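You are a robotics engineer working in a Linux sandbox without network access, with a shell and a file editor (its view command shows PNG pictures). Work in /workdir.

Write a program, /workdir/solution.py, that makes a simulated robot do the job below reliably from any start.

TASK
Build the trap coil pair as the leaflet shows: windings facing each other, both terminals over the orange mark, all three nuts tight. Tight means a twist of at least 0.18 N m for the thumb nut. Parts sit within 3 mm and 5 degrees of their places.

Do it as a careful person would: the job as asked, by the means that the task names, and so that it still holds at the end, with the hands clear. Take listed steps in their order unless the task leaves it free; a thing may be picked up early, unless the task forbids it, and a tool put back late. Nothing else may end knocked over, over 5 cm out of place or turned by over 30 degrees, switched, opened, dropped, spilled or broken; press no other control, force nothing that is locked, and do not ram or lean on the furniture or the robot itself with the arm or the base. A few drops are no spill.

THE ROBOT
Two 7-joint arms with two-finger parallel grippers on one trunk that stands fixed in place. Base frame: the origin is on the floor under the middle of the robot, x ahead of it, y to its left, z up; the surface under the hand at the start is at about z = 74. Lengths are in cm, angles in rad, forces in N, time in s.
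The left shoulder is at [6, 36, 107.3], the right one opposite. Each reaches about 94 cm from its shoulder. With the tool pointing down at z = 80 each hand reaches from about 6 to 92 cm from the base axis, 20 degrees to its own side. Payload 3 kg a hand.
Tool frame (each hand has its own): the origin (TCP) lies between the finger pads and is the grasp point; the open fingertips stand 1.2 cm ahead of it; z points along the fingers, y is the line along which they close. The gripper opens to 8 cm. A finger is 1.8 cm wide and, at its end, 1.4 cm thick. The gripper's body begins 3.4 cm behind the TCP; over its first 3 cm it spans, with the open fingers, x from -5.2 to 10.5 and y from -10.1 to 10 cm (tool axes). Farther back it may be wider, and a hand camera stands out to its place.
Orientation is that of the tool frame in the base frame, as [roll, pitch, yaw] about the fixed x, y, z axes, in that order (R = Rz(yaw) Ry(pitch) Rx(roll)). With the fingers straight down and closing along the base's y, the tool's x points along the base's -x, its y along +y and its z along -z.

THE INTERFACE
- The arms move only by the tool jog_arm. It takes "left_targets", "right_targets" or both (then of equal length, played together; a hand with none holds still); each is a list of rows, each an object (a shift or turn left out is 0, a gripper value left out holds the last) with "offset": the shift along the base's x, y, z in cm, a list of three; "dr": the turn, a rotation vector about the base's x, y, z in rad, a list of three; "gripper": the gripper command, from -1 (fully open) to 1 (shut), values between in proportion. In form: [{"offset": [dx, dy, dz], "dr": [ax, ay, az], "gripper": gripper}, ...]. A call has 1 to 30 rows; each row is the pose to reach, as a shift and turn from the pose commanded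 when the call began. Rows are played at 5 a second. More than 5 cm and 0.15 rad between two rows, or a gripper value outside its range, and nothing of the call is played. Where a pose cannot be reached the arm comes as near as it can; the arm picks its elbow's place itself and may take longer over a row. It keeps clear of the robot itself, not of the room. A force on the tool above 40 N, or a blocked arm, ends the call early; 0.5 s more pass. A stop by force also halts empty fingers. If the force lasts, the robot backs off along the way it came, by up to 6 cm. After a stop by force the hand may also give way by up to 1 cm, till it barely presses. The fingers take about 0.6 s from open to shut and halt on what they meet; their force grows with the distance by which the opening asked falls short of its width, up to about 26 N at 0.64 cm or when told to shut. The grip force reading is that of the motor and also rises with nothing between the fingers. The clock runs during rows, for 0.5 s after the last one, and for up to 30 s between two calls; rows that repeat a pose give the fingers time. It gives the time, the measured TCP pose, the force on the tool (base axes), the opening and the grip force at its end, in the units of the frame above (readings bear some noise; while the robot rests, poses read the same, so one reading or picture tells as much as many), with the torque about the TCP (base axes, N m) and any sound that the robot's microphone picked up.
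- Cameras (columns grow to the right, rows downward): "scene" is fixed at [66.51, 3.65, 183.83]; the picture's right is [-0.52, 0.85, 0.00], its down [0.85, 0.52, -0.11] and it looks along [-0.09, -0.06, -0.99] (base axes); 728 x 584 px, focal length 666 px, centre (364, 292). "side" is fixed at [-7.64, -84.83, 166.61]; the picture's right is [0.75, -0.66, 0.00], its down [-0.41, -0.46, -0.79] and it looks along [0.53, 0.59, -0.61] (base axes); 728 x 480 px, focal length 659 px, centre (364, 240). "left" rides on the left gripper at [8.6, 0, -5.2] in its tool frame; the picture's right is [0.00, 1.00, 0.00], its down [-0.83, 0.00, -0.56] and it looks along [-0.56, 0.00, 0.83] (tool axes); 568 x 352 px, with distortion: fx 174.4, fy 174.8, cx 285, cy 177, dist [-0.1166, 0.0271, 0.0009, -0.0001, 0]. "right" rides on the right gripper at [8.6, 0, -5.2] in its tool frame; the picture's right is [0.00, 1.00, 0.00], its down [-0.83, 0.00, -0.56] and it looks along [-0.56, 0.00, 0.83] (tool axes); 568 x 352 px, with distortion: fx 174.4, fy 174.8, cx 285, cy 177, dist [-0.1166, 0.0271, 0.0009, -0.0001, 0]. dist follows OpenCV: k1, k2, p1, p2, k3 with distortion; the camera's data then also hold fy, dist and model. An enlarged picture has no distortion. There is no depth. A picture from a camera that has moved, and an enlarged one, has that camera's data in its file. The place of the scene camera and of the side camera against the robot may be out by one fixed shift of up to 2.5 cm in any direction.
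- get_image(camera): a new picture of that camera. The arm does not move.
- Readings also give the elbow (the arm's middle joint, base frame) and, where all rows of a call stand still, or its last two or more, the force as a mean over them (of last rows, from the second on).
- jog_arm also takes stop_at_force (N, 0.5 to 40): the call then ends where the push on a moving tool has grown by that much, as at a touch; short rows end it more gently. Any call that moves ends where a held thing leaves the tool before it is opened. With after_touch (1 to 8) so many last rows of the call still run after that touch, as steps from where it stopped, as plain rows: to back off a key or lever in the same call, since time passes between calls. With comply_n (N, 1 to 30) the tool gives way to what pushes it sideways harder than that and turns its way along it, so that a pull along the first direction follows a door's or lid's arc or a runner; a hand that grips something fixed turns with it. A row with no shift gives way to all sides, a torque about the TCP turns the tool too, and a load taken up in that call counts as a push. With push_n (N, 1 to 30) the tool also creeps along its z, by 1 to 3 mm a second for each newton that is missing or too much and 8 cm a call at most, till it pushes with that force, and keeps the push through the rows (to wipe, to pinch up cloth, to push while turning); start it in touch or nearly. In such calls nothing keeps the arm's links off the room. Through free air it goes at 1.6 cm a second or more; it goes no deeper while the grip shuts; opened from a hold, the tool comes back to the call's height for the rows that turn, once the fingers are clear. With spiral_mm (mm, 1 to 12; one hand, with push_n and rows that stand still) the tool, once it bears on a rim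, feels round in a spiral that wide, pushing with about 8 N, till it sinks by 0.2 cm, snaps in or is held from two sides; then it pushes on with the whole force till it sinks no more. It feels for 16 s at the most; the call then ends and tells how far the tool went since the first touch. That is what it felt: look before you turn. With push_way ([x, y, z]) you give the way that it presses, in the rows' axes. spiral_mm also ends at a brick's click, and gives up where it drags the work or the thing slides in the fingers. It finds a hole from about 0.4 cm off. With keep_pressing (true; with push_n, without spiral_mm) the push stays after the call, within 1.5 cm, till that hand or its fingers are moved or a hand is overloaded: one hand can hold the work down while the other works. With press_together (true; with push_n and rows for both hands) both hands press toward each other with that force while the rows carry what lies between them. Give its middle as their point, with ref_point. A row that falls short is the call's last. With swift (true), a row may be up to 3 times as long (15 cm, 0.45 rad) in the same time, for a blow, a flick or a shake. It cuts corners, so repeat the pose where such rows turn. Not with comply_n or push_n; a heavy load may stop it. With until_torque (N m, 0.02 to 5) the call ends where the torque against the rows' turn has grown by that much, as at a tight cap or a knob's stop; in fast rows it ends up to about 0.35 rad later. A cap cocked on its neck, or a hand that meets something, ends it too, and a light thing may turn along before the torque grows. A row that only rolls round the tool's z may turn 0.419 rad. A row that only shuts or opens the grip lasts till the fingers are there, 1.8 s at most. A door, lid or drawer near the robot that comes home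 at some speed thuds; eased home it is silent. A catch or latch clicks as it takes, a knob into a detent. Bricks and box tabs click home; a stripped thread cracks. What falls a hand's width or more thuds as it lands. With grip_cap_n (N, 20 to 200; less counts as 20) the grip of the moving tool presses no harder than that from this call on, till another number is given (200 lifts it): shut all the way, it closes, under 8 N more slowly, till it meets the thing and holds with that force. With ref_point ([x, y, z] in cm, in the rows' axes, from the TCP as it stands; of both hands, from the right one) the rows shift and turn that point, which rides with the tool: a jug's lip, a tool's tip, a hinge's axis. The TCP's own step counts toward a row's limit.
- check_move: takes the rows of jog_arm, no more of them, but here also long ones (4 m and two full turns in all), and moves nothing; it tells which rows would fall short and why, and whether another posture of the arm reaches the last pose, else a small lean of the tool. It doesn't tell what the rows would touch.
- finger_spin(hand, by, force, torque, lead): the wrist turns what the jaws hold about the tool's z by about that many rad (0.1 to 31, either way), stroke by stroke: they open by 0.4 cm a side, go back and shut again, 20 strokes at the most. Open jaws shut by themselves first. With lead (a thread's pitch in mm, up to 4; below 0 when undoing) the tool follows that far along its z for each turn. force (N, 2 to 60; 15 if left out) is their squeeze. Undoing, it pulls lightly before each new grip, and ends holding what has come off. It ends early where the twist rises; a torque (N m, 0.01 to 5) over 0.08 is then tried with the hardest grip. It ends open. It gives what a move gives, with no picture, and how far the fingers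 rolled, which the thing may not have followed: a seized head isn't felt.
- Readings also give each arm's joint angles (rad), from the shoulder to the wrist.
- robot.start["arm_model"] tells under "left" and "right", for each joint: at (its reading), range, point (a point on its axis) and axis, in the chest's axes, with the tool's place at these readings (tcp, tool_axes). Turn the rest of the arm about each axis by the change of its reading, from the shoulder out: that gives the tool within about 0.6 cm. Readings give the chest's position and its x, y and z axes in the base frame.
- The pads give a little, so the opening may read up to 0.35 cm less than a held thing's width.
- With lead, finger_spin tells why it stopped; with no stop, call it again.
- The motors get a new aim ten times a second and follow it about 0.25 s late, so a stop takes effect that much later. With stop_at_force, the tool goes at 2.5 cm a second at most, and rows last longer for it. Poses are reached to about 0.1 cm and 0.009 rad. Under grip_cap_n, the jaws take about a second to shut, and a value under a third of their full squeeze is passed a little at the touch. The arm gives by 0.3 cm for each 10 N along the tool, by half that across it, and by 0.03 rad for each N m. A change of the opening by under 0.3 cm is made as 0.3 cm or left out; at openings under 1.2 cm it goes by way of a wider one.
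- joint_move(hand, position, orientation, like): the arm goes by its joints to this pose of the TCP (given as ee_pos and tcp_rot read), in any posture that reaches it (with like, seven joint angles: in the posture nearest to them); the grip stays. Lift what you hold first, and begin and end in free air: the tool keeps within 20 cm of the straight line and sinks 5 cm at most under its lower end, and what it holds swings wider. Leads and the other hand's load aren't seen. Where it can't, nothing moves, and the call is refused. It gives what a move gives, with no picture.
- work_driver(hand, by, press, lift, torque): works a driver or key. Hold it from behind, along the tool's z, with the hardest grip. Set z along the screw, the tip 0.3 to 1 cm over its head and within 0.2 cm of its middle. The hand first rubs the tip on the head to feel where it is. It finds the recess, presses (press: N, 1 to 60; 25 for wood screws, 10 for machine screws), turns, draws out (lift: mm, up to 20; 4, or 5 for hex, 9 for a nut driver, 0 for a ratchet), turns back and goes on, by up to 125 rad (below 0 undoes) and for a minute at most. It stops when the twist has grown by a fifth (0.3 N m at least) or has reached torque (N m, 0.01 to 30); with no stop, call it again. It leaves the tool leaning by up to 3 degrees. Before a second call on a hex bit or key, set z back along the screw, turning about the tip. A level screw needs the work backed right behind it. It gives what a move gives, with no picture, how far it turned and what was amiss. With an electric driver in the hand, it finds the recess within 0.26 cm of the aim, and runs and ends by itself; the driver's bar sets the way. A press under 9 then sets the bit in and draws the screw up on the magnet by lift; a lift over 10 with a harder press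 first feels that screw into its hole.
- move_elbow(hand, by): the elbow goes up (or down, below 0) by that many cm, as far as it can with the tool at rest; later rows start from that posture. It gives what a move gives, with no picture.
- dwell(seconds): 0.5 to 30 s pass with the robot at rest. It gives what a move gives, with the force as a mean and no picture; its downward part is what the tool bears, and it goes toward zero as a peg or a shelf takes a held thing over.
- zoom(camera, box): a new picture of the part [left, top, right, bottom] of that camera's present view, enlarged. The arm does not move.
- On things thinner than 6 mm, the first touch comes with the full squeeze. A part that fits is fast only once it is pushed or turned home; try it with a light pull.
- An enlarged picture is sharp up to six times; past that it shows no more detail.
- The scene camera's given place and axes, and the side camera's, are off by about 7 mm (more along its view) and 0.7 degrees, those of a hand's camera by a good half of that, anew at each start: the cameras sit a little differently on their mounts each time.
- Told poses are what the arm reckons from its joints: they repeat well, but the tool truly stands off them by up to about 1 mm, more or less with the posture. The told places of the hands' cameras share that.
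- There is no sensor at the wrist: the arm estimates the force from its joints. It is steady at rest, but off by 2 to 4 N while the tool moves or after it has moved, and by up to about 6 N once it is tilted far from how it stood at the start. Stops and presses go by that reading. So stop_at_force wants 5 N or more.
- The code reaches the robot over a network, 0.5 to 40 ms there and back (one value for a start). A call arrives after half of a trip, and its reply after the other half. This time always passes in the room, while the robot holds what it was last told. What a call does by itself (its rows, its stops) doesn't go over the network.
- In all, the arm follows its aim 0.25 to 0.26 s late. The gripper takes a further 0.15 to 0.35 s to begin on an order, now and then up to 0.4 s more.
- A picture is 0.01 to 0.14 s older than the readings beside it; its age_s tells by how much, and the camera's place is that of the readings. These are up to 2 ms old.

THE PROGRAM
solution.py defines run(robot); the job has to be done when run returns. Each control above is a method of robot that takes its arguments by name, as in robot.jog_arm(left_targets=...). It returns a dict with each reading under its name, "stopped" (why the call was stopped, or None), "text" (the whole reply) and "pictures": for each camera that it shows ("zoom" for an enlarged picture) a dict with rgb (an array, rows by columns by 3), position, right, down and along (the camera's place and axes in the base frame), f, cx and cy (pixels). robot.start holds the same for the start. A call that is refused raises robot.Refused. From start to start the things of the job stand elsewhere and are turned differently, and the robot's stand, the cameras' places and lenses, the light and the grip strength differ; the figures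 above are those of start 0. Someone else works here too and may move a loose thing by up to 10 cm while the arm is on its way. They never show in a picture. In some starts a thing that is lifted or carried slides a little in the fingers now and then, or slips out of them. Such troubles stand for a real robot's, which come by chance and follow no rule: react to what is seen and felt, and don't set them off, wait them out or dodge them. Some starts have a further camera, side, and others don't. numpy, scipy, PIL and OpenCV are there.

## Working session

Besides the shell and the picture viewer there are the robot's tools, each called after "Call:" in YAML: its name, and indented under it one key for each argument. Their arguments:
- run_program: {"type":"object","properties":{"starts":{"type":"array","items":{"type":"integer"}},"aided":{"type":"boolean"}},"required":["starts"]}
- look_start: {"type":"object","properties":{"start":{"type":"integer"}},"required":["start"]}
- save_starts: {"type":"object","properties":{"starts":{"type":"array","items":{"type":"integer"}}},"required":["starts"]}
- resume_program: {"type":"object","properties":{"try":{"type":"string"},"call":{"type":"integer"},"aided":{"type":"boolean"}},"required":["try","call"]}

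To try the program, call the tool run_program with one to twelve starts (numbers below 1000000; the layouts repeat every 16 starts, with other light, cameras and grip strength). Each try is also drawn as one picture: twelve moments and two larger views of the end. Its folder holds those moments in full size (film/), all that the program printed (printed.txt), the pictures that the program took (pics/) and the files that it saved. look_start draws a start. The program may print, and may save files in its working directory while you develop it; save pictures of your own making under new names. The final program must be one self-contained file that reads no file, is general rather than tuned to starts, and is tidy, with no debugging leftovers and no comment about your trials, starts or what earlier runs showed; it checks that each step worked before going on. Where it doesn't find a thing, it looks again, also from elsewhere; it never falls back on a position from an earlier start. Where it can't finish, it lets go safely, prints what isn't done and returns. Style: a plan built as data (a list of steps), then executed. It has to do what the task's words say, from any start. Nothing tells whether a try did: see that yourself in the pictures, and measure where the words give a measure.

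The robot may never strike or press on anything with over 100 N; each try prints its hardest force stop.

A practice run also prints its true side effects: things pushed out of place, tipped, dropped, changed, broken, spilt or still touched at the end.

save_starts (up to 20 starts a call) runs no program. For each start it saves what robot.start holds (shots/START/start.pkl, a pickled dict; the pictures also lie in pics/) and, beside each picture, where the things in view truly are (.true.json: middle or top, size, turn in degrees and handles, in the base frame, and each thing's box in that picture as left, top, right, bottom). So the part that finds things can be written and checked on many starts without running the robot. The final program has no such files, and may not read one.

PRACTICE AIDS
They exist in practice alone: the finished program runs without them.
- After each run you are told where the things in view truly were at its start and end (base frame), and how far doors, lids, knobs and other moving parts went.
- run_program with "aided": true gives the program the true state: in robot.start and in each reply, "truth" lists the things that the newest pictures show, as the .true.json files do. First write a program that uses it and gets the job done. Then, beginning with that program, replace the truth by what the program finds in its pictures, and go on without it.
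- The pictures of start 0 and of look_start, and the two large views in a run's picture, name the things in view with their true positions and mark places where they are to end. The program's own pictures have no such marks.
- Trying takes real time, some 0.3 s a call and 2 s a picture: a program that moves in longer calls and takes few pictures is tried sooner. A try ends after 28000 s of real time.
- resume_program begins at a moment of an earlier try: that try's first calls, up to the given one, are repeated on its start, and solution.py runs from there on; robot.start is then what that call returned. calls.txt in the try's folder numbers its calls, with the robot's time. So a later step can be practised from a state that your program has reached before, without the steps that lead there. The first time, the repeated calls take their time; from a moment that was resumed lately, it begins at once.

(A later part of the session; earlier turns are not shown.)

```bash
cd /workdir && cat parts/00_head.py parts/10_shapes.py parts/20_vision.py
```

```text
"""Build the trap coil pair: lower coil, cell, three spacers, upper coil, three nuts.

Parts are found by fitting their known shapes to the camera pictures. Lengths are in cm,
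angles in rad, forces in N; a pose is a 4 x 4 matrix in the robot's base frame.
"""
import functools
import itertools
from collections import namedtuple
from dataclasses import dataclass

import cv2
import numpy as np
from scipy.spatial import ConvexHull, cKDTree
from scipy.spatial.transform import Rotation

TABLE = 74.0
UP = np.array([0.0, 0.0, 1.0])
DEG = np.pi / 180


# ---------------------------------------------------------------- poses

def pose(origin=(0, 0, 0), rotvec=(0, 0, 0)):
    T = np.eye(4)
    T[:3, :3] = cv2.Rodrigues(np.array(rotvec, float))[0]
    T[:3, 3] = origin
    return T


def shift(x=0.0, y=0.0, z=0.0):
    return pose((x, y, z))


def turn(x=0.0, y=0.0, z=0.0):
    return pose(rotvec=(x, y, z))


def inv(T):
    return np.linalg.inv(T)


def apply(T, points):
    return np.asarray(points, float) @ T[:3, :3].T + T[:3, 3]


def rotvec(T):
    return Rotation.from_matrix(T[:3, :3]).as_rotvec()


def wrap(angle):
    return (angle + np.pi) % (2 * np.pi) - np.pi


def unit(v):
    return v / np.maximum(np.linalg.norm(v, axis=-1, keepdims=True), 1e-9)


def around(radius, angles):
    return radius * np.stack([np.cos(angles), np.sin(angles)], -1)


def apart(A, B):
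    """Level distance between the origins of two poses."""
    return float(np.hypot(*(A[:2, 3] - B[:2, 3])))


def turned_by(A, B):
    """Angle of the turn between two poses."""
    return float(np.linalg.norm(rotvec(A @ inv(B))))


def between(a, b):
    """Angle between two directions."""
    return float(np.arccos(np.clip(unit(a) @ unit(b), -1, 1)))


# ---------------------------------------------------------------- shapes

def rectangle(x0, x1, y0, y1):
    return [(x0, y0), (x1, y0), (x1, y1), (x0, y1)]


def square(half):
    return rectangle(-half, half, -half, half)


def trace(outline, step):
    """Points and tangents along a circle (x, y, radius) or a polygon."""
    if np.ndim(outline) == 1:
        count = max(12, int(2 * np.pi * outline[2] / step))
        angles = np.arange(count) * 2 * np.pi / count
        return outline[:2] + around(outline[2], angles), around(1, angles + np.pi / 2)
    points, tangents = [], []
    for a, b in zip(outline, np.roll(outline, -1, 0)):
        count = max(1, round(np.linalg.norm(b - a) / step))
        points.append(a + (b - a) * (np.arange(count)[:, None] + 0.5) / count)
        tangents.append(np.tile(unit(b - a), (count, 1)))
    return np.vstack(points), np.vstack(tangents)


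def at_height(xy, z):
    return np.column_stack([xy, np.full(len(xy), float(z))])


def circle_span(start, way, circle, radius):
    """Where rays enter and leave an endless upright cylinder."""
    p, d = start[:, :2] - circle[:2], way[:, :2]
    a, b = (d * d).sum(1) + 1e-12, (p * d).sum(1)
    square_root = b * b - a * ((p * p).sum(1) - radius ** 2)
    root = np.where(square_root > 0, np.sqrt(np.abs(square_root)), -np.inf)
    return (-b - root) / a, (-b + root) / a


class Prism:
    """A circle or convex polygon drawn out from z0 to z1, with round holes through it.

    `edges` names those that show in pictures: bottom, top and sides.
    """

    def __init__(self, outline, z0, z1, colour=None, holes=(), edges="bts", step=0.6):
        self.z0, self.z1, self.colour, self.edges = z0, z1, colour, edges
        self.outline = np.array(outline, float)
        self.holes = [np.array(hole, float) for hole in holes]
        self.round = self.outline.ndim == 1
        self.planes = np.array([[0, 0, 1, -z1], [0, 0, -1, z0]], float)
        if not self.round:
            hull = ConvexHull(self.outline)
            self.outline = self.outline[hull.vertices]
            self.planes = np.vstack([self.planes, np.insert(hull.equations, 2, 0, 1)])
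        rims = [trace(line, step / 6) for line in [self.outline] + self.holes]
        self.rim, self.rim_way = (np.vstack(part) for part in zip(*rims))
        wall = np.vstack([trace(line, step)[0] for line in [self.outline] + self.holes])
        face = np.array(list(itertools.product(*(
            np.linspace(a, b, int((b - a) / step) + 4) for a, b in zip(wall.min(0), wall.max(0))))))
        face = face[self.flat_distance(face) < -0.1]
        levels = np.linspace(z0, z1, int((z1 - z0) / step) + 3)
        self.skin = np.vstack([at_height(face, z0), at_height(face, z1)]
                              + [at_height(wall, z) for z in levels[1:-1]])
        self.cloud = np.vstack([self.skin, at_height(wall, z0), at_height(wall, z1)])

    def flat_distance(self, xy):
        if self.round:
            distance = np.hypot(*(xy - self.outline[:2]).T) - self.outline[2]
        else:
            distance = (xy @ self.planes[2:, :2].T + self.planes[2:, 3]).max(1)
        for hole in self.holes:
            distance = np.maximum(distance, hole[2] - np.hypot(*(xy - hole[:2]).T))
        return distance

    def distance(self, points):
        flat = self.flat_distance(points[:, :2])
        tall = np.maximum(self.z0 - points[:, 2], points[:, 2] - self.z1)
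        return np.hypot(np.maximum(flat, 0), np.maximum(tall, 0)) + np.minimum(np.maximum(flat, tall), 0)

    def hides(self, points, eye, grow):
        way = eye - points
        slope = way @ self.planes[:, :3].T + 1e-12
        cut = (grow - points @ self.planes[:, :3].T - self.planes[:, 3]) / slope
        enter, leave = np.where(slope < 0, cut, 0).max(1), np.where(slope > 0, cut, 1).min(1)
        if self.round:
            a, b = circle_span(points, way, self.outline, self.outline[2] + grow)
            enter, leave = np.maximum(enter, a), np.minimum(leave, b)
        hit = leave > enter
        for hole in self.holes:
            a, b = circle_span(points, way, hole, hole[2] - grow)
            hit &= (a > enter) | (b < leave)
        return hit

    def contour(self, eye):
        """Points and tangents of the edges, with the sides as they stand out for this eye."""
        lines = [(at_height(self.rim, z), at_height(self.rim_way, 0))
                 for z, letter in ((self.z0, "b"), (self.z1, "t")) if letter in self.edges]
        feet = self.outline if len(self.outline) == 4 else []
        if self.round:
            towards = eye[:2] - self.outline[:2]
            spread = np.arccos(min(1, self.outline[2] / max(np.hypot(*towards), 1e-6)))
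            feet = self.outline[:2] + around(
                self.outline[2], np.arctan2(towards[1], towards[0]) + np.array([-spread, spread]))
        levels = np.arange(self.z0 + 0.1, self.z1 - 0.05, 0.1)
        if "s" in self.edges:
            lines += [(np.column_stack([np.tile(foot, (len(levels), 1)), levels]),
                       np.tile(UP, (len(levels), 1))) for foot in feet]
        return lines


class Shape:
    """A rigid body made of prisms and other shapes, each given alone or as (piece, pose)."""

    def __init__(self, *pieces):
        self.pieces = []
        for piece in pieces:
            piece, T = piece if isinstance(piece, tuple) else (piece, np.eye(4))
            inner = piece.pieces if isinstance(piece, Shape) else [(piece, np.eye(4), None)]
            self.pieces += [(prism, T @ L, inv(T @ L)) for prism, L, _ in inner]
        self.cloud = np.vstack([apply(T, prism.cloud) for prism, T, _ in self.pieces])
        self.middle = (self.cloud.min(0) + self.cloud.max(0)) / 2
        self.radius = float(np.linalg.norm(self.cloud - self.middle, axis=1).max())

    def distance(self, points):
        return np.min([prism.distance(apply(back, points)) for prism, _, back in self.pieces], 0)

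    def hides(self, points, eye, grow=-0.03):
        return np.any([prism.hides(apply(back, points), apply(back, eye), grow)
                       for prism, _, back in self.pieces], 0)

    def contour(self, eye):
        lines = [(apply(T, points), ways @ T[:3, :3].T) for prism, T, back in self.pieces
                 for points, ways in prism.contour(apply(back, eye))]
        points, ways = (np.vstack(part) for part in zip(*lines))
        seen = ~self.hides(points, eye)
        return points[seen], ways[seen]

    def skin(self, eye):
        """The visible surface, as {colour: points}."""
        patches = {}
        for prism, T, _ in self.pieces:
            if prism.colour:
                patches.setdefault(prism.colour, []).append(apply(T, prism.skin))
        patches = {colour: np.vstack(points) for colour, points in patches.items()}
        return {colour: points[~self.hides(points, eye)] for colour, points in patches.items()}


# Base and coil have their origin under the middle of the stud circle, with mark and terminal at -y.
STUD_ANGLES = np.array([90, 210, 330]) * DEG
STUDS = around(6.2, STUD_ANGLES)
PLATE_TOP, POCKET_FLOOR, STUD_TOP = 1.5, 0.9, 10.3
FLANGE, COIL_HEIGHT, BORE, WINDING = 0.5, 1.8, 2.5, 4.85
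SPACER_HEIGHT, CELL_HEIGHT, NUT_HEIGHT = 6.2, 5.6, 1.4
STACK_TOP = PLATE_TOP + 2 * FLANGE + SPACER_HEIGHT
STAND_TOP, PEGS = 0.8, (-4.8, 0.0, 4.8)

STUD = Shape(Prism((0, 0, 0.31), PLATE_TOP, STUD_TOP - 0.3, "brass", edges="s", step=0.4),
             Prism((0, 0, 0.17), STUD_TOP - 0.3, STUD_TOP, edges="t", step=0.3))
BASE = Shape(
    Prism([(x, y) for x, ys in ((7.3, (-7, 8)), (8, (-6.3, 7.3))) for x in (x, -x) for y in ys],
          0, PLATE_TOP, "pale", step=1.0),
    Prism(square(1.65), PLATE_TOP, PLATE_TOP, edges="t"),
    Prism(rectangle(-2, 2, -7, -6.4), PLATE_TOP, PLATE_TOP + 0.01, "red", edges="t"),
    *((STUD, shift(*stud)) for stud in STUDS))
COIL_OUTLINE = np.vstack([stud + around(1.0, angle + np.arange(-2, 3) * 30 * DEG)
                          for stud, angle in zip(STUDS, STUD_ANGLES)]
                         + [around(5.2, np.arange(24) * 15 * DEG), [(-1.2, -6.2), (1.2, -6.2)]])
COIL = Shape(
    Prism(COIL_OUTLINE, 0, FLANGE, "lime", [(0, 0, BORE)] + [(*stud, 0.34) for stud in STUDS]),
    Prism((0, 0, WINDING), FLANGE, COIL_HEIGHT, "red", [(0, 0, 2.8)]),
    Prism((0, 0, 2.8), FLANGE, COIL_HEIGHT, None, [(0, 0, BORE)], edges="t"),
    Prism(rectangle(-1, 1, -6.1, -5.2), FLANGE, 1.5, "red"),
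    Prism(rectangle(-1, 1, -6.1, -5.2), -0.01, 0, "red", edges="b"))
TURNED_COIL = Shape((COIL, shift(z=COIL_HEIGHT) @ turn(y=np.pi)))
CELL = Shape(Prism(square(1.5), 0, 1.0, "glass"), Prism((0, 0, 0.8), 1.0, 1.4, edges=""),
             Prism(square(1.2), 1.4, CELL_HEIGHT, "glass"))
SPACER = Shape(Prism((0, 0, 0.79), 0, SPACER_HEIGHT, "pale", step=0.4))
NUT = Shape(Prism((0, 0, 0.9), 0, 0.5, "brass", [(0, 0, 0.33)], step=0.4),
            Prism((0, 0, 1.27), 0.5, NUT_HEIGHT, "brass", [(0, 0, 0.33)], step=0.4))
STAND = Shape(Prism(rectangle(-6.8, 6.8, -1.8, 1.8), 0, STAND_TOP, "dark"),
              *(Prism((x, 0, 0.25), STAND_TOP, 2.2, edges="") for x in PEGS))
# The leaflet has its origin at the middle of its lower edge and leans back along +x.
LEANING = pose((0, 0, 0.2), (0, -54 * DEG, 0))
LEAFLET = Shape((Prism(rectangle(0, 32.5, -21, 21), -0.3, 0, "pale", edges="t", step=1.5), LEANING))
LEAFLET_FOOT = Shape(
    *((Prism(rectangle(0.3, 4, *ys), -0.3, 0, "pale", step=0.9), LEANING) for ys in ((-21, -16), (16, 21))),
    *((Prism(rectangle(0.3, 4, *ys), -0.3, 0, "mat", step=0.9), LEANING) for ys in ((-24, -21), (21, 24))),
    Prism(rectangle(-2.5, -0.3, -21, 21), -0.1, 0, "mat", step=3.0))


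def slab(x, y, z):
    return Prism(rectangle(*x, *y), *z, edges="", step=2.0)


# The bench's shelf and the instruments beyond its tape, from the near right corner of its top.
FIXTURES = Shape(slab((50.5, 75), (-3, 110), (35, 39)), slab((27, 52), (69, 110), (0, 11)),
                 slab((52, 75), (66, 110), (0, 30)))


def fingers(opening):
    """Both fingers in the tool frame, each drawn in the y-z plane."""
    half = opening / 2
    pad = [(half, 1.2), (half + 1.35, 1.2), (half + 1.35, -0.6), (half, -0.6)]
    shank = [(half + 0.8, -0.6), (half + 1.4, -0.6), (half + 2.5, -2.3),
             (half + 2.5, -3.5), (half + 1.0, -3.5), (half + 1.0, -2.2)]
    across = pose(rotvec=unit(np.ones(3)) * 120 * DEG)
    return Shape(*((Prism(outline, -width, width, edges="", step=0.9), turn(z=side) @ across)
                   for outline, width in ((pad, 0.9), (shank, 1.05)) for side in (0, np.pi)))


PALM = Shape(slab((-1.7, 1.7), (-10.1, 10.1), (-5.0, -3.4)),
             Prism([(x, y) for w, h in ((2.0, 10.1), (2.7, 2.5)) for x in (w, -w) for y in (h, -h)],
                   -7.6, -4.4, edges="", step=2.0),
             Prism([(x, y) for w, h in ((2.2, 10.4), (3.2, 3.0)) for x in (w, -w) for y in (h, -h)],
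                   -12.6, -7.6, edges="", step=2.0))
HAND = Shape(PALM,
             slab((-5.3, -2.6), (-1.7, 1.7), (-8.7, -4.6)),
             (slab((-1.5, 1.5), (-1.6, 1.6), (-1.4, 1.4)), pose((9.5, 0, -6.8), (0, -34 * DEG, 0))),
             (slab((-3.8, 3.8), (-0.7, 0.7), (-0.7, 0.7)), pose((5.8, 0, -8.5), (0, -23 * DEG, 0))),
             Prism((0, 0, 9.5), -16.0, -11.5, edges="", step=3.0),
             Prism((0, 0, 5.5), -29.5, -16.0, edges="", step=3.0))
WRIST = Shape(Prism((0, 0, 6.0), -12.0, 12.0, edges="", step=3.0))


# ---------------------------------------------------------------- fitting shapes to pictures

def chroma(rgb):
    """log(R/G), log(B/G) and log G."""
    light = np.log(cv2.GaussianBlur(rgb.astype(np.float32), (0, 0), 0.7) + 6)
    return np.dstack([light[..., 0] - light[..., 1], light[..., 2] - light[..., 1], light[..., 1]])


def mat_colour(rgb):
    """The chroma of the green bench mat, which serves as a camera's white balance."""
    values = chroma(rgb)[::2, ::2].reshape(-1, 3)
    values = values[(values[:, 0] < -0.04) & (values[:, 1] < -0.08) & (values[:, 2] > 3.6)]
    mat = np.median(values, 0)
    for _ in range(4):
        mat = np.median(values[np.hypot(*(values[:, :2] - mat[:2]).T) < 0.08], 0)
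    return mat


def gradients(light):
    smooth = cv2.GaussianBlur(light, (0, 0), 0.7)
    return (cv2.Sobel(smooth, cv2.CV_32F, 1, 0, scale=0.125),
            cv2.Sobel(smooth, cv2.CV_32F, 0, 1, scale=0.125))


def sample(image, uv):
    uv = np.asarray(uv, np.float32)
    grid = uv if uv.ndim == 3 else uv[:, None]
    values = cv2.remap(image, grid[..., 0], grid[..., 1], cv2.INTER_LINEAR)
    return values if uv.ndim == 3 else values[:, 0]


# The shares of a shape's edges and colours that a picture bears out, and the share of it in sight.
Fit = namedtuple("Fit", "pose edges colour seen")
NO_FIT = Fit(None, 0.0, 0.0, 0.0)


def merit(fit):
    return fit.edges * (0.4 + 0.6 * fit.colour)


def camera_pose(picture):
    axes = np.column_stack([picture["right"], picture["down"], picture["along"]])
    return pose(picture["position"], Rotation.from_matrix(axes).as_rotvec())


class View:
    """One picture without distortion, with its camera's pose and what blocks its sight."""

    def __init__(self, picture, mount, mat, blockers=()):
        self.rgb, self.f, self.mat, self.blockers = picture["rgb"], picture["f"], mat, list(blockers)
        self.centre = np.array([picture["cx"], picture["cy"]]) - 0.5
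< truncated 44 characters >1::-1])
        self.told = camera_pose(picture)
        self.camera = self.told @ mount
        self.light = np.log(self.rgb.astype(np.float32) + 25)
        self.gx, self.gy = gradients(self.light)
        self.noise = max(0.004, float(np.percentile(np.sqrt((self.gx ** 2 + self.gy ** 2).sum(2)), 35)))
        self.colours, self.way_maps = self.classify(), {}

    def classify(self):
        red, blue, bright = np.moveaxis(chroma(self.rgb) - self.mat - (0.21, 0.11, 0), 2, 0)
        hue, depth = np.degrees(np.arctan2(-blue, red)) % 360, np.hypot(red, blue)
        lilac = (hue > 235) & (depth < 0.4)
        masks = dict(red=(hue > 15) & (hue < 59) & (depth > 0.27),
                     brass=(hue > 58) & (hue < 92) & (depth > 0.38),
                     lime=(hue > 105) & (hue < 145) & (depth > 0.33),
                     mat=(hue > 132) & (hue < 180) & (depth > 0.15) & (depth < 0.34),
                     pale=((depth < 0.15) | (hue < 100) & (depth < 0.25)) & (bright > -0.5),
                     glass=((depth < 0.17) | lilac) & (bright > -0.6),
                     dark=((depth < 0.2) | lilac) & (bright < -0.05))
        return {name: mask.astype(np.float32) for name, mask in masks.items()}

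    @property
    def eye(self):
        return self.camera[:3, 3]

    def project(self, points):
        local = (points - self.eye) @ self.camera[:3, :3]
        return self.f * local[..., :2] / np.maximum(local[..., 2:], 1e-3) + self.centre

    def pixels_per_cm(self, point):
        return self.f / max(1.0, (point - self.eye) @ self.camera[:3, 2])

    def shows(self, points, others=()):
        """Which points lie in the picture, hidden neither by the hand nor by `others`."""
        uv = self.project(points)
        seen = ((uv > 3) & (uv < self.size - 4)).all(1)
        for shape, T in self.blockers + list(others):
            back = inv(T)
            seen[seen] = ~shape.hides(apply(back, points[seen]), apply(back, self.eye), 0.06)
        return seen

    def share_shown(self, shape, T, others=()):
        return float(self.shows(apply(T, shape.cloud[::len(shape.cloud) // 300 + 1]), others).mean())

    def contour(self, shape, T, others, spacing):
        """Visible edge points and tangents in the shape's frame, about `spacing` pixels apart."""
        points, ways = shape.contour(apply(inv(T), self.eye))
        cells = np.column_stack([self.project(apply(T, points)) // spacing, points // 0.45])
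        keep = np.unique(cells, axis=0, return_index=True)[1]
        keep = keep[self.shows(apply(T, points[keep]), others)]
        return points[keep], ways[keep]

    def normals(self, points, ways):
        along = unit(self.project(points + 0.01 * ways) - self.project(points))
        return along[..., ::-1] * (1, -1)

    def way_map(self, level):
        """Direction of the edges (as a doubled angle) in the picture shrunk by 1.3 ** level."""
        if level not in self.way_maps:
            size = tuple(np.round(self.size / 1.3 ** level).astype(int).tolist())
            gx, gy = gradients(cv2.resize(self.light, size, interpolation=cv2.INTER_AREA))
            xx, yy, xy = (gx * gx).sum(2), (gy * gy).sum(2), (gx * gy).sum(2)
            weight = xx + yy + max(0.025, 2 * self.noise / 1.3 ** level) ** 2
            self.way_maps[level] = np.dstack([(xx - yy) / weight, 2 * xy / weight]), size / self.size
        return self.way_maps[level]

    def edge_offsets(self, points, ways, reach):
        """For each edge point: its normal, the pixels along that to the picture's edge, and a weight."""
        normal = self.normals(points, ways)
        steps = np.arange(-np.ceil(2 * reach) - 1, np.ceil(2 * reach) + 2) / 2
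        uv = self.project(points)[:, None] + normal[:, None] * steps[:, None]
        gx, gy = sample(self.gx, uv), sample(self.gy, uv)
        nx, ny = normal[:, 0, None, None], normal[:, 1, None, None]
        across = np.linalg.norm(gx * nx + gy * ny, axis=2)
        along = np.linalg.norm(gy * nx - gx * ny, axis=2)
        left, mid, right = across[:, :-2], across[:, 1:-1], across[:, 2:]
        peak = (mid >= left) & (mid > right) & (mid > 2.2 * self.noise) & (along[:, 1:-1] < 0.6 * mid)
        strength = peak * mid / (mid + 0.04)
        best = np.arange(len(mid)), (strength * np.exp(-(steps[1:-1] / reach) ** 2)).argmax(1)
        bend = np.minimum(left[best] - 2 * mid[best] + right[best], -1e-6)
        offset = steps[1:-1][best[1]] + np.clip(0.25 * (left[best] - right[best]) / bend, -0.3, 0.3)
        return normal, offset, strength[best]

    def slopes(self, points, normal, frame):
        """Pixels that edge points move along their normals per small shift and turn in `frame`."""
        local = (points - self.eye) @ self.camera[:3, :3]
        depth = local[:, 2:]
        pull = np.hstack([normal, -(normal * local[:, :2]).sum(1, keepdims=True) / depth])
        pull = self.f / depth * pull @ self.camera[:3, :3].T
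        return np.hstack([pull @ frame[:3, :3], np.cross(points - frame[:3, 3], pull) @ frame[:3, :3]])

    def judge(self, shape, T, others=()):
        points, ways = self.contour(shape, T, others, 4)
        if len(points) < 12:
            return NO_FIT
        slack = max(1.0, 0.04 * self.pixels_per_cm(apply(T, shape.middle)))
        _, offset, strength = self.edge_offsets(apply(T, points), ways @ T[:3, :3].T, slack + 0.5)
        shares = []
        for colour, skin in shape.skin(apply(inv(T), self.eye)).items():
            skin = apply(T, skin)
            skin = skin[self.shows(skin, others)]
            if len(skin) > 3:
                shares.append(sample(self.colours[colour], self.project(skin)).mean())
        return Fit(T, float(np.mean((strength > 0) & (np.abs(offset) < slack))),
                   float(np.mean(shares)) if shares else 0.0, self.share_shown(shape, T, others))

    def search(self, shape, T, frame, span, others, count):
        """The best poses on a grid within +-span (x, y, z, roll, pitch, yaw in `frame`), and its step."""
        middle = apply(T, shape.middle)
        lever = shape.radius * 0.8 + np.linalg.norm(middle - frame[:3, 3])
        extent = span * np.repeat([1, lever], 3)
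        step = max(0.08, 1.2 / self.pixels_per_cm(middle))
        while np.prod(2 * np.round(extent / step) + 1) > 12000:
            step *= 1.1
        way_map, scale = self.way_map(
            max(0, round(np.log(step * self.pixels_per_cm(middle) / 1.2) / np.log(1.3))))
        points, ways = self.contour(shape, T, others, 3 / scale[0])
        if len(points) < 12:
            return [], step
        thin = slice(None, None, len(points) // 200 + 1)
        local = inv(frame) @ T
        points, ways = apply(local, points[thin]), ways[thin] @ local[:3, :3].T
        axes = [np.linspace(-s, s, 2 * round(e / step) + 1) * (round(e / step) > 0)
                for s, e in zip(span, extent)]
        shifts, turns = (np.array(list(itertools.product(*half))) for half in (axes[:3], axes[3:]))
        scores = []
        for R in frame[:3, :3] @ Rotation.from_rotvec(turns).as_matrix():
            turned = points @ R.T + frame[:3, 3]
            nx, ny = self.normals(turned, ways @ R.T).T
            uv = self.project(turned + (shifts @ frame[:3, :3].T)[:, None])
            found = sample(way_map, (uv + 0.5) * scale - 0.5)
            scores.append((found[..., 0] * (nx * nx - ny * ny) + found[..., 1] * 2 * nx * ny).mean(1))
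        scores = np.concatenate(scores)
        moves = np.hstack([np.tile(shifts, (len(turns), 1)), np.repeat(turns, len(shifts), 0)])
        best, top = [], scores.max()
        while len(best) < count and scores.max() > 0.7 * top > 0:
            move = moves[scores.argmax()]
            best.append(frame @ pose(move[:3], move[3:]) @ local)
            scores[np.linalg.norm((moves - move) * np.repeat([1, lever], 3), axis=1) < 2.5 * step] = -1
        return best, step

    def refine(self, shape, T, frame, span, others, reach):
        """Slide and turn a shape, as far as `span` frees it, until its edges lie on the picture's."""
        free, total = span > 0, np.zeros(6)
        reach = max(2.0, reach * self.pixels_per_cm(apply(T, shape.middle)))
        for k, reach in enumerate(np.geomspace(reach, max(1.5, reach / 3), 7)):
            if k % 4 == 0:
                points, ways = self.contour(shape, T, others, 4)
                if len(points) < 12:
                    break
            world = apply(T, points)
            normal, offset, strength = self.edge_offsets(world, ways @ T[:3, :3].T, reach)
            slopes, move = self.slopes(world, normal, frame)[:, free], np.zeros(6)
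            stiffness = 4 / span[free] ** 2
            for _ in range(3):
                weight = strength / (1 + ((offset - slopes @ move[free]) / (0.35 * reach)) ** 2)
                move[free] = np.linalg.solve(slopes.T * weight @ slopes + np.diag(stiffness),
                                             slopes.T * weight @ offset - stiffness * total[free])
            total += move
            T = frame @ pose(move[:3], move[3:]) @ inv(frame) @ T
        return T

    def fit(self, shape, T, span, others=(), loose=0.0, frame=None, count=3):
        """The best fit of a shape near T: `span` is searched, `loose` may give while refining.

        Both are about the shape's middle, in the base's axes, unless a frame is given.
        """
        frame = pose(apply(T, shape.middle)) if frame is None else frame
        span = np.array(span, float)
        starts, step = self.search(shape, T, frame, span, others, count)
        fits = [self.judge(shape, self.refine(shape, S, frame, np.maximum(span, loose), others, 1.3 * step),
                           others) for S in starts]
        return max(fits, key=merit, default=NO_FIT)

    def level_map(self, image, xs, ys, offset):
        """An image's values at the points (x, y, 0) + offset of an even grid."""
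        grid = np.column_stack([(0, ys[1] - ys[0], 0), (xs[1] - xs[0], 0, 0),
                                (xs[0], ys[0], 0) + offset - self.eye])
        lens = np.array([[self.f, 0, self.centre[0]], [0, self.f, self.centre[1]], [0, 0, 1]])
        return cv2.warpPerspective(image, lens @ self.camera[:3, :3].T @ grid, (len(ys), len(xs)),
                                   flags=cv2.WARP_INVERSE_MAP | cv2.INTER_LINEAR)

    def uncovered(self, others):
        """A mask of the pixels that neither the hand nor `others` cover."""
        mask = np.ones(self.rgb.shape[:2], np.float32)
        for shape, T in self.blockers + list(others):
            for prism, L, _ in shape.pieces:
                uv = np.clip(self.project(apply(T @ L, prism.cloud)), -9999, 9999)
                cv2.fillConvexPoly(mask, cv2.convexHull(np.round(uv).astype(np.int32)), 0)
        return mask

    def spots(self, shape, poses, xs, ys, others, count):
        """Where on the bench a shape, in one of these poses, has its colours stand out in the picture."""
        uncovered, size = self.uncovered(others), min(shape.radius, 8)
        eye, width = self.eye - (xs.mean(), ys.mean(), TABLE), int(3 * size / (xs[1] - xs[0])) | 1
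        scores = []
        for T in poses:
            maps = []
            for colour, points in shape.skin(apply(inv(T), eye)).items():
                mask = self.colours[colour] * uncovered
                points = points[np.unique(points // (size / 6), axis=0, return_index=True)[1]]
                maps += [self.level_map(mask, xs, ys, point + TABLE * UP) for point in apply(T, points)]
            share = np.mean(maps, 0)
            scores.append(share - 0.7 * cv2.blur(share, (width, width)))
        score, which, found = np.max(scores, 0), np.argmax(scores, 0), []
        while len(found) < count and score.max() > 0.12:
            i, j = np.unravel_index(score.argmax(), score.shape)
            found.append(shift(xs[i], ys[j], TABLE) @ poses[which[i, j]])
            score[np.hypot(xs[:, None] - xs[i], ys - ys[j]) < min(shape.radius + 1, 4)] = 0
        return found

    def bench_corner(self):
        """The near right corner of the mat as a pose, or None where the picture lacks an edge."""
        xs, ys = np.arange(20, 90, 0.25), np.arange(-65, 45, 0.25)
        shown, mat = (self.level_map(image, xs, ys, TABLE * UP)
                      for image in (self.uncovered(()), self.colours["mat"] * self.uncovered(())))
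        corner = []
        for axis, values in ((1, xs), (0, ys)):
            area, lines = mat.sum(axis), shown.sum(axis)
            rise = np.convolve(area, [1] * 6 + [-1] * 6, "same")
            rise[np.convolve(lines < 0.5 * np.roll(lines, -8), np.ones(12), "same") > 0] = 0
            first = np.flatnonzero(rise > max(150, 0.5 * rise.max()))
            if not len(first) or area[:first[0] - 6].max(initial=0) > 0.3 * area.max():
                return None
            corner.append(values[first[0] + rise[first[0]:first[0] + 12].argmax()])
        return shift(*corner, TABLE)


def on_bench(T):
    return pose((*T[:2, 3], TABLE), (0, 0, np.arctan2(T[1, 0], T[0, 0])))


def fit_mount(views, poses, shape):
    """The mount of a camera under which a shape on the bench fits all its views, and the shape's pose.

    `poses` are where the shape seems to be in each view alone.
    """
    terms = np.vstack([np.hstack([-view.told[:3, :3], np.eye(3)[:, :2]]) for view in views])
    gaps = np.concatenate([T[:3, 3] - TABLE * UP for T in poses])
    *offset, x, y = np.linalg.lstsq(terms, gaps, rcond=None)[0]
    mount, T = pose(offset), shift(x, y, TABLE) @ pose(rotvec=rotvec(on_bench(poses[0])))
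    stiffness, total = 1 / np.array([0.6] * 3 + [0.008] * 3 + [1, 1, 0.1]) ** 2, np.zeros(9)
    for reach in (7, 5, 4, 3, 2.5, 2, 1.5, 1.5):
        rows, offsets, strengths = [], [], []
        frame = pose(T[:3, 3])
        for view in views:
            view.camera = view.told @ mount
            points, ways = view.contour(shape, T, (), 4)
            world = apply(T, points)
            normal, offset, strength = view.edge_offsets(world, ways @ T[:3, :3].T, reach)
            rows.append(np.hstack([-view.slopes(world, normal, view.camera),
                                   view.slopes(world, normal, frame)[:, [0, 1, 5]]]))
            offsets.append(offset)
            strengths.append(strength)
        slopes, offset, strength = np.vstack(rows), np.concatenate(offsets), np.concatenate(strengths)
        move = np.zeros(9)
        for _ in range(3):
            weight = 0.1 * strength / (1 + ((offset - slopes @ move) / (0.35 * reach)) ** 2)
            move = np.linalg.solve(slopes.T * weight @ slopes + np.diag(stiffness),
                                   slopes.T * weight @ offset - stiffness * total)
        total += move
        mount = mount @ pose(move[:3], move[3:6])
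        T = frame @ pose((*move[6:8], 0), (0, 0, move[8])) @ inv(frame) @ T
    for view in views:
        view.camera = view.told @ mount
    return mount, T
```

```bash
cd /workdir && cat parts/30_kinds.py parts/40_robot.py
```

```text
# ---------------------------------------------------------------- the things of the job

class Trouble(Exception):
    """A step did not go as planned."""


# One way to lie on the bench. Searches try the pose at `yaws` and let it turn by `play`;
# a part let go within `slack` of the pose tips into it by itself. All three are in degrees.
Rest = namedtuple("Rest", "pose yaws play slack", defaults=(np.eye(4), (0,), 0, 0))
# Where to pinch a part: the point between the pads, the line along which they close, their opening.
Pinch = namedtuple("Pinch", "point closing width")


def grounded(shape, T):
    """A shape's pose turned as T is, with its middle over the origin and its lowest point on the ground."""
    return shift(*-apply(T, shape.middle)[:2], -apply(T, shape.cloud)[:, 2].min()) @ T


def lying(shape, tilt=90, slack=0):
    return Rest(grounded(shape, turn(y=tilt * DEG)), range(0, 360, 15), 12, slack)


def axial(count):
    return [turn(z=2 * np.pi * k / count) for k in range(count)]


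def end_over_end(length):
    return shift(z=length) @ turn(y=np.pi)


def ring_pinches(radius, height, width, angles):
    return [Pinch((*around(radius, angle * DEG), height), (*around(1, angle * DEG), 0), width)
            for angle in angles]


def rod_pinches(length, width):
    """Across the top, across the middle, and from end to end."""
    return [Pinch((0, 0, length - 0.7), (0, 1, 0), width), Pinch((0, 0, length / 2), (0, 1, 0), width),
            Pinch((0, 0, length / 2), (0, 0, 1), length)]


@dataclass(frozen=True, eq=False)
class Kind:
    name: str
    shape: Shape
    rests: list  # the one from which it is mounted comes first
    count: int = 1
    sign: Shape = None  # the piece to look for by its colours, if not the whole shape
    symmetries: tuple = (np.eye(4),)
    pinches: tuple = ()
    floor: float = 0.25  # how far the fingertips stay above the part's foot
    entry: float = STUD_TOP  # height of its foot over the base's when it meets what guides it


BASE_KIND = Kind("base", BASE, [Rest(play=180)])
STAND_KIND = Kind("spacer stand", STAND, [Rest(yaws=range(0, 180, 10), play=10)])
LEAFLET_KIND = Kind("leaflet", LEAFLET, [Rest(yaws=range(-32, 33, 4), play=4)], sign=LEAFLET_FOOT)
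LOWER_COIL = Kind("lower coil", COIL, [Rest(play=180)], floor=FLANGE + 0.12,
                  pinches=ring_pinches(3.6, 1.2, 2.53, range(-64, 245, 4)))
UPPER_COIL = Kind("upper coil", TURNED_COIL, [Rest(play=180)], entry=STUD_TOP - COIL_HEIGHT + FLANGE,
                  pinches=ring_pinches(3.75, 1.3, 2.83, (30, 150)))
CELL_KIND = Kind("cell", CELL, [Rest(play=45), lying(CELL, 93.7)], symmetries=axial(4),
                 pinches=rod_pinches(CELL_HEIGHT, 2.37), entry=PLATE_TOP)
SPACER_KIND = Kind("spacer", SPACER, [Rest(), lying(SPACER)], 3, floor=0.15,
                   symmetries=axial(24) + [S @ end_over_end(SPACER_HEIGHT) for S in axial(24)],
                   pinches=rod_pinches(SPACER_HEIGHT, 1.52))
NUT_KIND = Kind("nut", NUT, [Rest()], 3, symmetries=axial(24), pinches=[Pinch((0, 0, 0.95), (0, 1, 0), 2.5)])
COILS = [UPPER_COIL, LOWER_COIL]
KINDS = [LEAFLET_KIND, BASE_KIND, UPPER_COIL, LOWER_COIL, STAND_KIND, SPACER_KIND, NUT_KIND, CELL_KIND]


@dataclass(eq=False)
class Thing:
    kind: Kind
    pose: np.ndarray
    shape: Shape
    doubted: bool = False  # a hand's camera missed it, so it has to be found anew

    @property
    def body(self):
        return self.shape, self.pose

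    @property
    def shows_yaw(self):
        return abs(self.pose[2, 2]) < 0.5 or self.kind.rests[0].play > 0


@dataclass(eq=False)
class Hold:
    kind: Kind
    pose: np.ndarray  # of the part, in the tool frame
    width: float
    seen: np.ndarray = None  # that pose as the hand's camera makes it out


# ---------------------------------------------------------------- arms and cameras

DOWN = turn(x=np.pi)
REACH, ROLL_RANGE = 70.8, 150 * DEG
ROW_SHIFT, ROW_TURN = 4.0, 0.135


def raised(T, height):
    return shift(z=height) @ T


def lean_of(T):
    return between(T[:3, 2], -UP)


def tool_pose(coordinates):
    x, y, z, lean_x, lean_y, yaw = coordinates
    return pose((x, y, z), (lean_x, lean_y, 0)) @ turn(z=yaw) @ DOWN


@functools.lru_cache(maxsize=None)
def fingers_at(millimetres):
    return fingers(millimetres / 10)


class Arm:
    def __init__(self, robot, side):
        self.robot, self.side, self.sign = robot, side, 1 if side == "left" else -1
        self.shoulder = np.add(robot.start["chest position"], robot.start["arm_model"][side]["point"][0])
        self.home = tool_pose((40, 52 * self.sign, TABLE + 30, 0, 0, np.pi))
        self.hold = None
        self.read(robot.start)

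    def read(self, reply):
        angles = reply[f"{self.side}_tcp_rot"]
        self.tool = pose(reply[f"{self.side}_ee_pos"], Rotation.from_euler("xyz", angles).as_rotvec())
        self.opening, self.torque = reply[f"{self.side}_opening"], np.array(reply[f"{self.side}_ft_torque"])
        self.stopped = reply["stopped"] or ""
        if self.hold and ("left the tool" in self.stopped or self.opening < 0.5 * self.hold.width):
            name, self.hold = self.hold.kind.name, None
            raise Trouble(f"the {name} slipped out of the {self.side} hand")

    def middle_yaw(self, T):
        """The tool's yaw at which the wrist's roll is in the middle of its range."""
        out = T[:3, 3] - 20.7 * T[:3, 2] - self.shoulder
        return np.arctan2(out[1], out[0]) + np.pi - self.sign * np.pi / 4

    def coordinates(self, T):
        """Place, lean and yaw of a tool pose; straight lines in these keep the wrist within its range."""
        x, z = T[:3, 0], T[:3, 2]
        lean = unit(np.array([z[1], -z[0]])) * lean_of(T)
        level = x[:2] + z[:2] * x[2] / (1 - z[2] + 1e-9)
        middle = self.middle_yaw(T)
        return np.array([*T[:3, 3], *lean, middle + wrap(np.arctan2(level[1], level[0]) - middle)])

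    def wrist(self, T):
        """The pose of the wrist's hinge, with z along its axis."""
        way, W = T[:3, 2], np.eye(4)
        out = T[:3, 3] - 20.7 * way - self.shoulder
        ahead = unit(out - (out @ way) * way)
        W[:3] = np.column_stack([ahead, way, np.cross(ahead, way), self.shoulder + out - 8.8 * ahead])
        return W

    def stretch(self, T):
        return np.linalg.norm(self.wrist(T)[:3, 3] - self.shoulder)

    def overreaches(self, T):
        return not 24 < self.stretch(T) < REACH + 0.6

    def strain(self, T):
        """How awkward a tool pose is for this arm; infinite where it is out of reach."""
        lean = lean_of(T)
        if lean > 56 * DEG or not 26 < (stretch := self.stretch(T)) < REACH:
            return np.inf
        roll = abs(self.coordinates(T)[5] - self.middle_yaw(T)) / (ROLL_RANGE - 0.4 * lean)
        if roll > 1:
            return np.inf
        across = max(0, -self.sign * T[1, 3] - 5) / 12
        return (max(0, stretch - 62) / 9) ** 2 + roll ** 4 + (lean / (22 * DEG)) ** 2 + across ** 2

    def targets(self, poses):
        return [dict(offset=(T[:3, 3] - self.tool[:3, 3]).tolist(), dr=rotvec(T @ inv(self.tool)).tolist())
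                for T in poses]

    def reaches(self, above, T):
        """The robot's own word on whether it can go to the pose `above` and from there down to T."""
        line = np.linspace(self.coordinates(self.tool), self.coordinates(above), 9)[1:]
        rows = self.targets([*map(tool_pose, line), T])
        return "fall short" not in self.robot.check_move(**{f"{self.side}_targets": rows})["text"]

    def jog(self, rows, **options):
        self.read(self.robot.jog_arm(**{f"{self.side}_targets": rows}, **options))

    def glide(self, T, step, **options):
        """Play a straight line in tool coordinates, easing in and out, until it ends or is stopped."""
        start, goal = self.coordinates(self.tool), self.coordinates(T)
        way = goal - start
        count = max(np.linalg.norm(way[:3]) / step, (np.hypot(*way[3:5]) + abs(way[5])) / ROW_TURN, 0.1)
        calls = int(np.ceil(count / 21))
        shares = np.cumsum([0.3, 0.7] + [1] * max(0, int(np.ceil(count / calls)) - 2) + [0.7, 0.3, 0])
        for k in range(1, calls + 1):
            here, there = self.coordinates(self.tool), start + way * k / calls
            self.jog(self.targets(tool_pose(here + (there - here) * share) for share in shares / shares[-1]),
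                     **options)
            if self.stopped:
                return

    def move(self, T, step=ROW_SHIFT, **options):
        """Go straight to a pose, `step` cm in a row."""
        for _ in range(2):
            self.glide(T, step, **options)
            if self.stopped:
                raise Trouble(f"the {self.side} arm was stopped: {self.stopped}")
            if np.linalg.norm(self.tool[:3, 3] - T[:3, 3]) < 0.5 and turned_by(self.tool, T) < 0.04:
                return
        raise Trouble(f"the {self.side} arm did not reach its pose")

    def feel_down(self, height, force, step=0.4, **options):
        """Lower the tool to a height at most, and tell whether a touch stopped it."""
        self.glide(raised(self.tool, height - self.tool[2, 3]), step, stop_at_force=force, **options)
        return bool(self.stopped)

    def settle(self, T, tip=(0, 0, 0)):
        """Correct the pose until the point `tip` of the tool frame is where T puts it."""
        for _ in range(3):
            if np.hypot(*(apply(T, tip) - apply(self.tool, tip))[:2]) < 0.04 and turned_by(self.tool, T) < 0.006:
                break
            self.jog(self.targets([T, T]))

    def set_opening(self, width):
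        self.jog([dict(gripper=float(np.clip(1 - width / 4, -1, 1)))] * 2)

    def fingers(self, opening=None):
        return fingers_at(round(10 * (self.opening if opening is None else opening)))

    def bodies(self, T, opening=None, hold=None):
        """What moves with the tool, as a list of (shape, pose)."""
        load = [(hold.kind.shape, T @ hold.pose)] if hold else []
        return [(HAND, T), (WRIST, self.wrist(T)), (self.fingers(opening), T)] + load

    def load(self):
        return self.bodies(self.tool, hold=self.hold)[3:]


class Camera:
    def __init__(self, robot, name, arm=None):
        self.robot, self.name, self.arm = robot, name, arm
        self.lens = robot.start["pictures"][name]
        self.size = np.array(self.lens["rgb"].shape[1::-1], float)
        self.mat = mat_colour(self.lens["rgb"])
        self.seat = inv(arm.tool) @ camera_pose(self.lens) if arm else camera_pose(self.lens)
        self.mount = np.eye(4)  # the true camera in the frame of the told one

    def box(self, points, margin):
        """The part of the picture that holds these points and `margin` cm round them."""
        lens, size = self.lens, self.size
        local = apply(inv((self.arm.tool @ self.seat if self.arm else self.seat) @ self.mount), points)
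        local[:, 2] = np.maximum(local[:, 2], 2.0)
        matrix = np.array([[lens["f"], 0, lens["cx"]], [0, lens.get("fy", lens["f"]), lens["cy"]], [0, 0, 1]])
        uv = cv2.projectPoints(local, np.zeros(3), np.zeros(3), matrix,
                               np.array(lens.get("dist", np.zeros(5)), float))[0][:, 0]
        scale = lens["f"] / local[:, 2].mean()
        low, high = np.clip(uv.min(0) - margin * scale, 0, size), np.clip(uv.max(0) + margin * scale, 0, size)
        half = size / 2 * np.clip(((high - low) / size).max(), max(1 / 5, scale / 50), 1)
        middle = np.clip((low + high) / 2, half, size - half)
        return [*(middle - half), *(middle + half)]

    def view(self, shape=None, T=None, margin=2.0):
        """A new picture: of everything in sight, or enlarged on a shape."""
        box = [0, 0, *self.size] if shape is None else self.box(apply(T, shape.cloud), margin)
        picture = self.robot.zoom(camera=self.name, box=[float(edge) for edge in box])["pictures"]["zoom"]
        hand = [(shape, self.arm.tool) for shape in (self.arm.fingers(), PALM)] if self.arm else []
        return View(picture, self.mount, self.mat, hand)
```

```bash
cd /workdir && cat parts/50_bench.py parts/70_plan.py
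```

```text
# ---------------------------------------------------------------- what stands where, and ways past it

LEVEL = TABLE + 12.0  # fingertips and loads travel at this height, over the tallest part
LEANS = np.array([0, 10, -10, 20, -20, 30, -30, 40, -40, 46, -46, 51, -51]) * DEG
PAD = 0.9  # half the side of a finger's pad
AMPLE, SNUG = 1.5, 0.9  # the gaps wished for: to things at large, and to the thing worked on


class Bench:
    """The things on the bench, as far as the cameras have shown them."""

    def __init__(self, corner=None, things=()):
        self.corner, self.things = corner, list(things)
        self.seated = {}  # name of a seat: (kind, pose in the base's frame)

    def of(self, kind):
        return [thing for thing in self.things if thing.kind is kind]

    @property
    def base(self):
        return self.of(BASE_KIND)[0]

    def missing(self, kind):
        return kind.count - len(self.of(kind)) - sum(seated is kind for seated, _ in self.seated.values())

    def assembly(self, but=None):
        """The shape of the base with the parts on it."""
        return Shape(BASE, *((kind.shape, T) for name, (kind, T) in self.seated.items() if name != but))

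    def seat(self, name, kind, T):
        self.seated[name] = kind, T
        self.base.shape = self.assembly()

    def bodies(self, *without):
        return [(FIXTURES, self.corner)] + [thing.body for thing in self.things if thing not in without]

    def without(self, *parts):
        return Bench(self.corner, [thing for thing in self.things if thing not in parts])

    def has_room(self, shape, T):
        """Whether a shape at this pose stays out of the things already known."""
        points = apply(T, shape.cloud[::len(shape.cloud) // 200 + 1])
        return all((other.distance(apply(inv(P), points)) < -0.25).mean() < 0.1 for other, P in self.bodies())

    def free_spots(self):
        """Up to three places on the mat with room all round, the best first."""
        spots = self.corner[:2, 3] + list(itertools.product(range(9, 34, 2), range(11, 56, 2)))
        taken = np.vstack([apply(T, shape.cloud[::5]) for shape, T in self.bodies()])
        room = cKDTree(taken[taken[:, 2] < LEVEL, :2]).query(spots)[0]
        worth, found = np.minimum(room, 15) - 0.1 * np.hypot(*(spots - (52, 0)).T), []
        while len(found) < 3 and (not found or worth.max() > 7):
            found.append(spots[worth.argmax()])
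            worth[np.hypot(*(spots - found[-1]).T) < 14] = -np.inf
        return [shift(*spot, TABLE) for spot in found]


class Obstacles:
    def __init__(self, bodies):
        self.large = [(shape, inv(T)) for shape, T in bodies if shape.radius > 15]
        self.small = [apply(T, shape.cloud) for shape, T in bodies if shape.radius <= 15]

    def gaps(self, bodies):
        """The distance from each obstacle to the nearest of these bodies, up to a little over AMPLE."""
        gaps = np.full(len(self.large) + len(self.small), AMPLE + 0.5)
        for shape, T in bodies:
            cloud, back = apply(T, shape.cloud), inv(T)
            low, high = cloud.min(0) - AMPLE, cloud.max(0) + AMPLE
            near = [points[((points > low) & (points < high)).all(1)] for points in self.small]
            gaps = np.minimum(gaps, [large.distance(apply(L, cloud)).min() for large, L in self.large]
                              + [shape.distance(apply(back, points)).min() if len(points) else np.inf
                                 for points in near])
        return gaps


def lowest(bodies):
    return min(apply(T, shape.cloud)[:, 2].min() for shape, T in bodies)


def at_level(arm, T, hold=None):
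    """The pose straight above T from which hand and load clear everything loose."""
    return raised(T, max(0.0, LEVEL - lowest(arm.bodies(T, hold=hold))))


class Site:
    """What stands round a place where a hand is to go down; `worked` is measured on the spot."""

    def __init__(self, bench, *worked):
        self.worked = Obstacles([thing.body for thing in worked])
        self.others = Obstacles(bench.bodies(*worked))

    def cost(self, arm, T, opening, hold=None):
        """How tight the way straight up from T is; infinite where it is blocked."""
        hand, wrist, tips = (lowest([body]) - TABLE for body in arm.bodies(T, opening))
        top = at_level(arm, T, hold)
        if min(hand, wrist) < 0.4 or tips < 0.05 or np.isinf(arm.strain(top)):
            return np.inf
        rise, worst = top[2, 3] - T[2, 3], 0.0
        for height in [h for h in (0, 1.5, 3, 5, 7.5) if h < rise] + [rise]:
            bodies = arm.bodies(raised(T, height), opening)
            close, wide = self.worked.gaps(bodies), self.others.gaps(bodies)
            if close.min(initial=1) < 0.12 or wide.min() < 0.4:
                return np.inf
            lacks = np.concatenate([1.5 * (SNUG - close), AMPLE - wide, [AMPLE - min(hand, wrist)]])
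            worst = max(worst, (np.maximum(0, lacks) ** 2).sum())
        return 3 * worst


class Target:
    """Where a part is to go: a list of (cost, pose) that would do, and the site round them."""

    def __init__(self, site, places, lean=np.pi):
        self.site, self.places, self.lean = site, places, lean

    def best(self, arm, hold, limit=np.inf):
        """The cheapest of the places for a part held like this, as (cost, pose or None)."""
        goals, best = [place @ inv(hold.pose) for _, place in self.places], (limit, None)
        for cost, k in sorted((cost + arm.strain(goals[k]), k) for k, (cost, _) in enumerate(self.places)):
            if cost >= best[0]:
                break
            if lean_of(goals[k]) < self.lean:
                cost += self.site.cost(arm, goals[k], hold.width + 1.1, hold)
                if cost < best[0] and arm.reaches(at_level(arm, goals[k], hold), goals[k]):
                    best = cost, self.places[k][1]
        return best if best[1] is not None else (np.inf, None)


def seat_target(bench, kind, seat):
    places = [(0.0, bench.base.pose @ seat @ S) for S in kind.symmetries]
    return Target(Site(bench, bench.base), places, lean=33 * DEG)


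def bench_target(bench, kind, rest, onward=lambda place: 0.0):
    """A target for letting a part come to a rest on a free spot; `onward` prices what follows from there."""
    tilts = {-rest.slack * DEG, 0.0, rest.slack * DEG}
    poses = [(abs(tilt), grounded(kind.shape, turn(y=tilt) @ rest.pose @ S))
             for tilt in tilts for S in kind.symmetries]
    frames = [spot @ S for spot in bench.free_spots() for S in axial(8)]
    costs = [onward(frame @ rest.pose) for frame in frames]
    return Target(Site(bench), [(cost + 10 * tilt, frame @ T) for cost, frame in zip(costs, frames)
                                for tilt, T in poses if np.isfinite(cost)])


def grasps(part):
    """The tool poses in which the fingers can hold a part as it lies, each with its hold."""
    kind, foot, found = part.kind, lowest([part.body]), {}
    for way, S, pinch in itertools.product((1, -1), kind.symmetries, kind.pinches):
        P = part.pose @ S
        point, closing = apply(P, pinch.point), way * P[:3, :3] @ pinch.closing
        upright = pose(point) @ turn(z=np.arctan2(closing[0], -closing[1])) @ DOWN
        if abs(closing[2]) < 0.13 and point[2] > apply(P, kind.shape.middle)[2] - 1:
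            found.setdefault(style_of(upright), (upright, P, pinch.width))
    for (upright, P, width), lean in itertools.product(found.values(), LEANS):
        sine, cosine = abs(np.sin(lean)), np.cos(lean)
        lift = max(0.0, foot + kind.floor + PAD * (sine + cosine) - upright[2, 3])
        if lift * max(sine, cosine) < PAD - 0.1:
            T = raised(upright, lift) @ turn(y=lean) @ shift(z=PAD - 1.2)
            yield T, Hold(kind, inv(T) @ P, width)


def style_of(T):
    return tuple(np.round(T[:3].ravel() + 0.013, 1))


Move = namedtuple("Move", "cost arm part grasp hold")


def best_move(bench, arms, parts, target):
    """Which hand takes which part in which way, so that it can also put it on the target."""
    options = sorted((Move(arm.strain(T), arm, part, T, hold) for part in parts for T, hold in grasps(part)
                      for arm in arms), key=lambda move: move.cost)
    sites, best, onward = {part: Site(bench, part) for part in parts}, Move(np.inf, *[None] * 4), {}
    for cost, arm, part, T, hold in options:
        if cost >= best.cost:
            break
        style = arm, style_of(hold.pose)
        if style not in onward:
            onward[style] = target.best(arm, hold, best.cost - cost)[0]
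        cost += onward[style]
        if cost < best.cost:
            cost += sites[part].cost(arm, T, hold.width + 1.5, hold)
        if cost < best.cost and arm.reaches(at_level(arm, T, hold), T):
            best = Move(cost, arm, part, T, hold)
    return best


def leg_gap(arm, A, B, obstacles):
    """The least gap along the straight way between two poses; below zero where it leaves the arm's reach."""
    a, b = arm.coordinates(A), arm.coordinates(B)
    count = int(max(np.linalg.norm((b - a)[:3]) / 2.5, np.linalg.norm((b - a)[3:]) / 0.2)) + 2
    gap = np.inf
    for k, T in enumerate(map(tool_pose, np.linspace(a, b, count))):
        if 0 < k < count - 1 and arm.overreaches(T):
            return -1.0
        gap = min(gap, obstacles.gaps(arm.bodies(T, hold=arm.hold)).min())
        if gap < 0:
            break
    return gap


def route(arm, goal, obstacles):
    """Poses that lead up from where the tool is and over everything to the level above a goal."""
    start, end = (at_level(arm, T, arm.hold) for T in (arm.tool, goal))
    needed = min(1.0, *(0.9 * obstacles.gaps(arm.bodies(T, hold=arm.hold)).min() for T in (start, end)))
    for back, forth, lift in sorted(itertools.product((0, 7, 15), (0, 7, 15), (0, 4)), key=sum):
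        poses = [start, shift(-back, 0, lift) @ start, shift(-forth, 0, lift) @ end, end]
        if all(leg_gap(arm, A, B, obstacles) >= needed for A, B in zip(poses, poses[1:])):
            return [B for A, B in zip([arm.tool] + poses, poses) if not np.allclose(A, B, atol=0.02)]
    raise Trouble(f"there is no free way for the {arm.side} hand")


# ---------------------------------------------------------------- the plan

NUT_START = STUD_TOP - 1.0  # a nut slides this far down before its thread takes
ATTEMPTS = 5

Step = namedtuple("Step", "title action arguments")


def mount_step(name, kind, x=0.0, y=0.0, z=0.0):
    return Step(f"put on {name}", Job.mount, (name, kind, shift(x, y, z)))


PLAN = [
    Step("calibrate the left camera", Job.calibrate, ("left",)),
    Step("calibrate the right camera", Job.calibrate, ("right",)),
    Step("align the scene camera", Job.align_scene, ()),
    mount_step("the lower coil", LOWER_COIL, z=PLATE_TOP),
    mount_step("the cell", CELL_KIND, z=POCKET_FLOOR),
    *(mount_step(f"spacer {k}", SPACER_KIND, *stud, PLATE_TOP + FLANGE) for k, stud in enumerate(STUDS, 1)),
    mount_step("the upper coil", UPPER_COIL, z=STACK_TOP - COIL_HEIGHT),
    *(mount_step(f"nut {k}", NUT_KIND, *stud, NUT_START) for k, stud in enumerate(STUDS, 1)),
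    *(Step(f"tighten nut {k}", Job.tighten, (f"nut {k}",)) for k in (1, 2, 3)),
    Step("take the hands away", Job.park, ()),
]


def attempt(title, action, *arguments):
    try:
        action(*arguments)
    except (Trouble, arguments[0].robot.Refused) as trouble:
        print(f"{title}: {trouble}")
        return False
    return True


def carry_out(job, step):
    for _ in range(ATTEMPTS):
        if attempt(step.title, step.action, job, *step.arguments):
            return True
        any(attempt("making safe", Job.make_safe, job) for _ in range(3))
    return False


def run(robot):
    job = Job(robot)
    for done, step in enumerate(PLAN):
        if not carry_out(job, step):
            attempt("taking the hands away", Job.park, job)
            print("Not done: " + "; ".join(step.title for step in PLAN[done:]))
            return
    print("The coil pair is built.")
```

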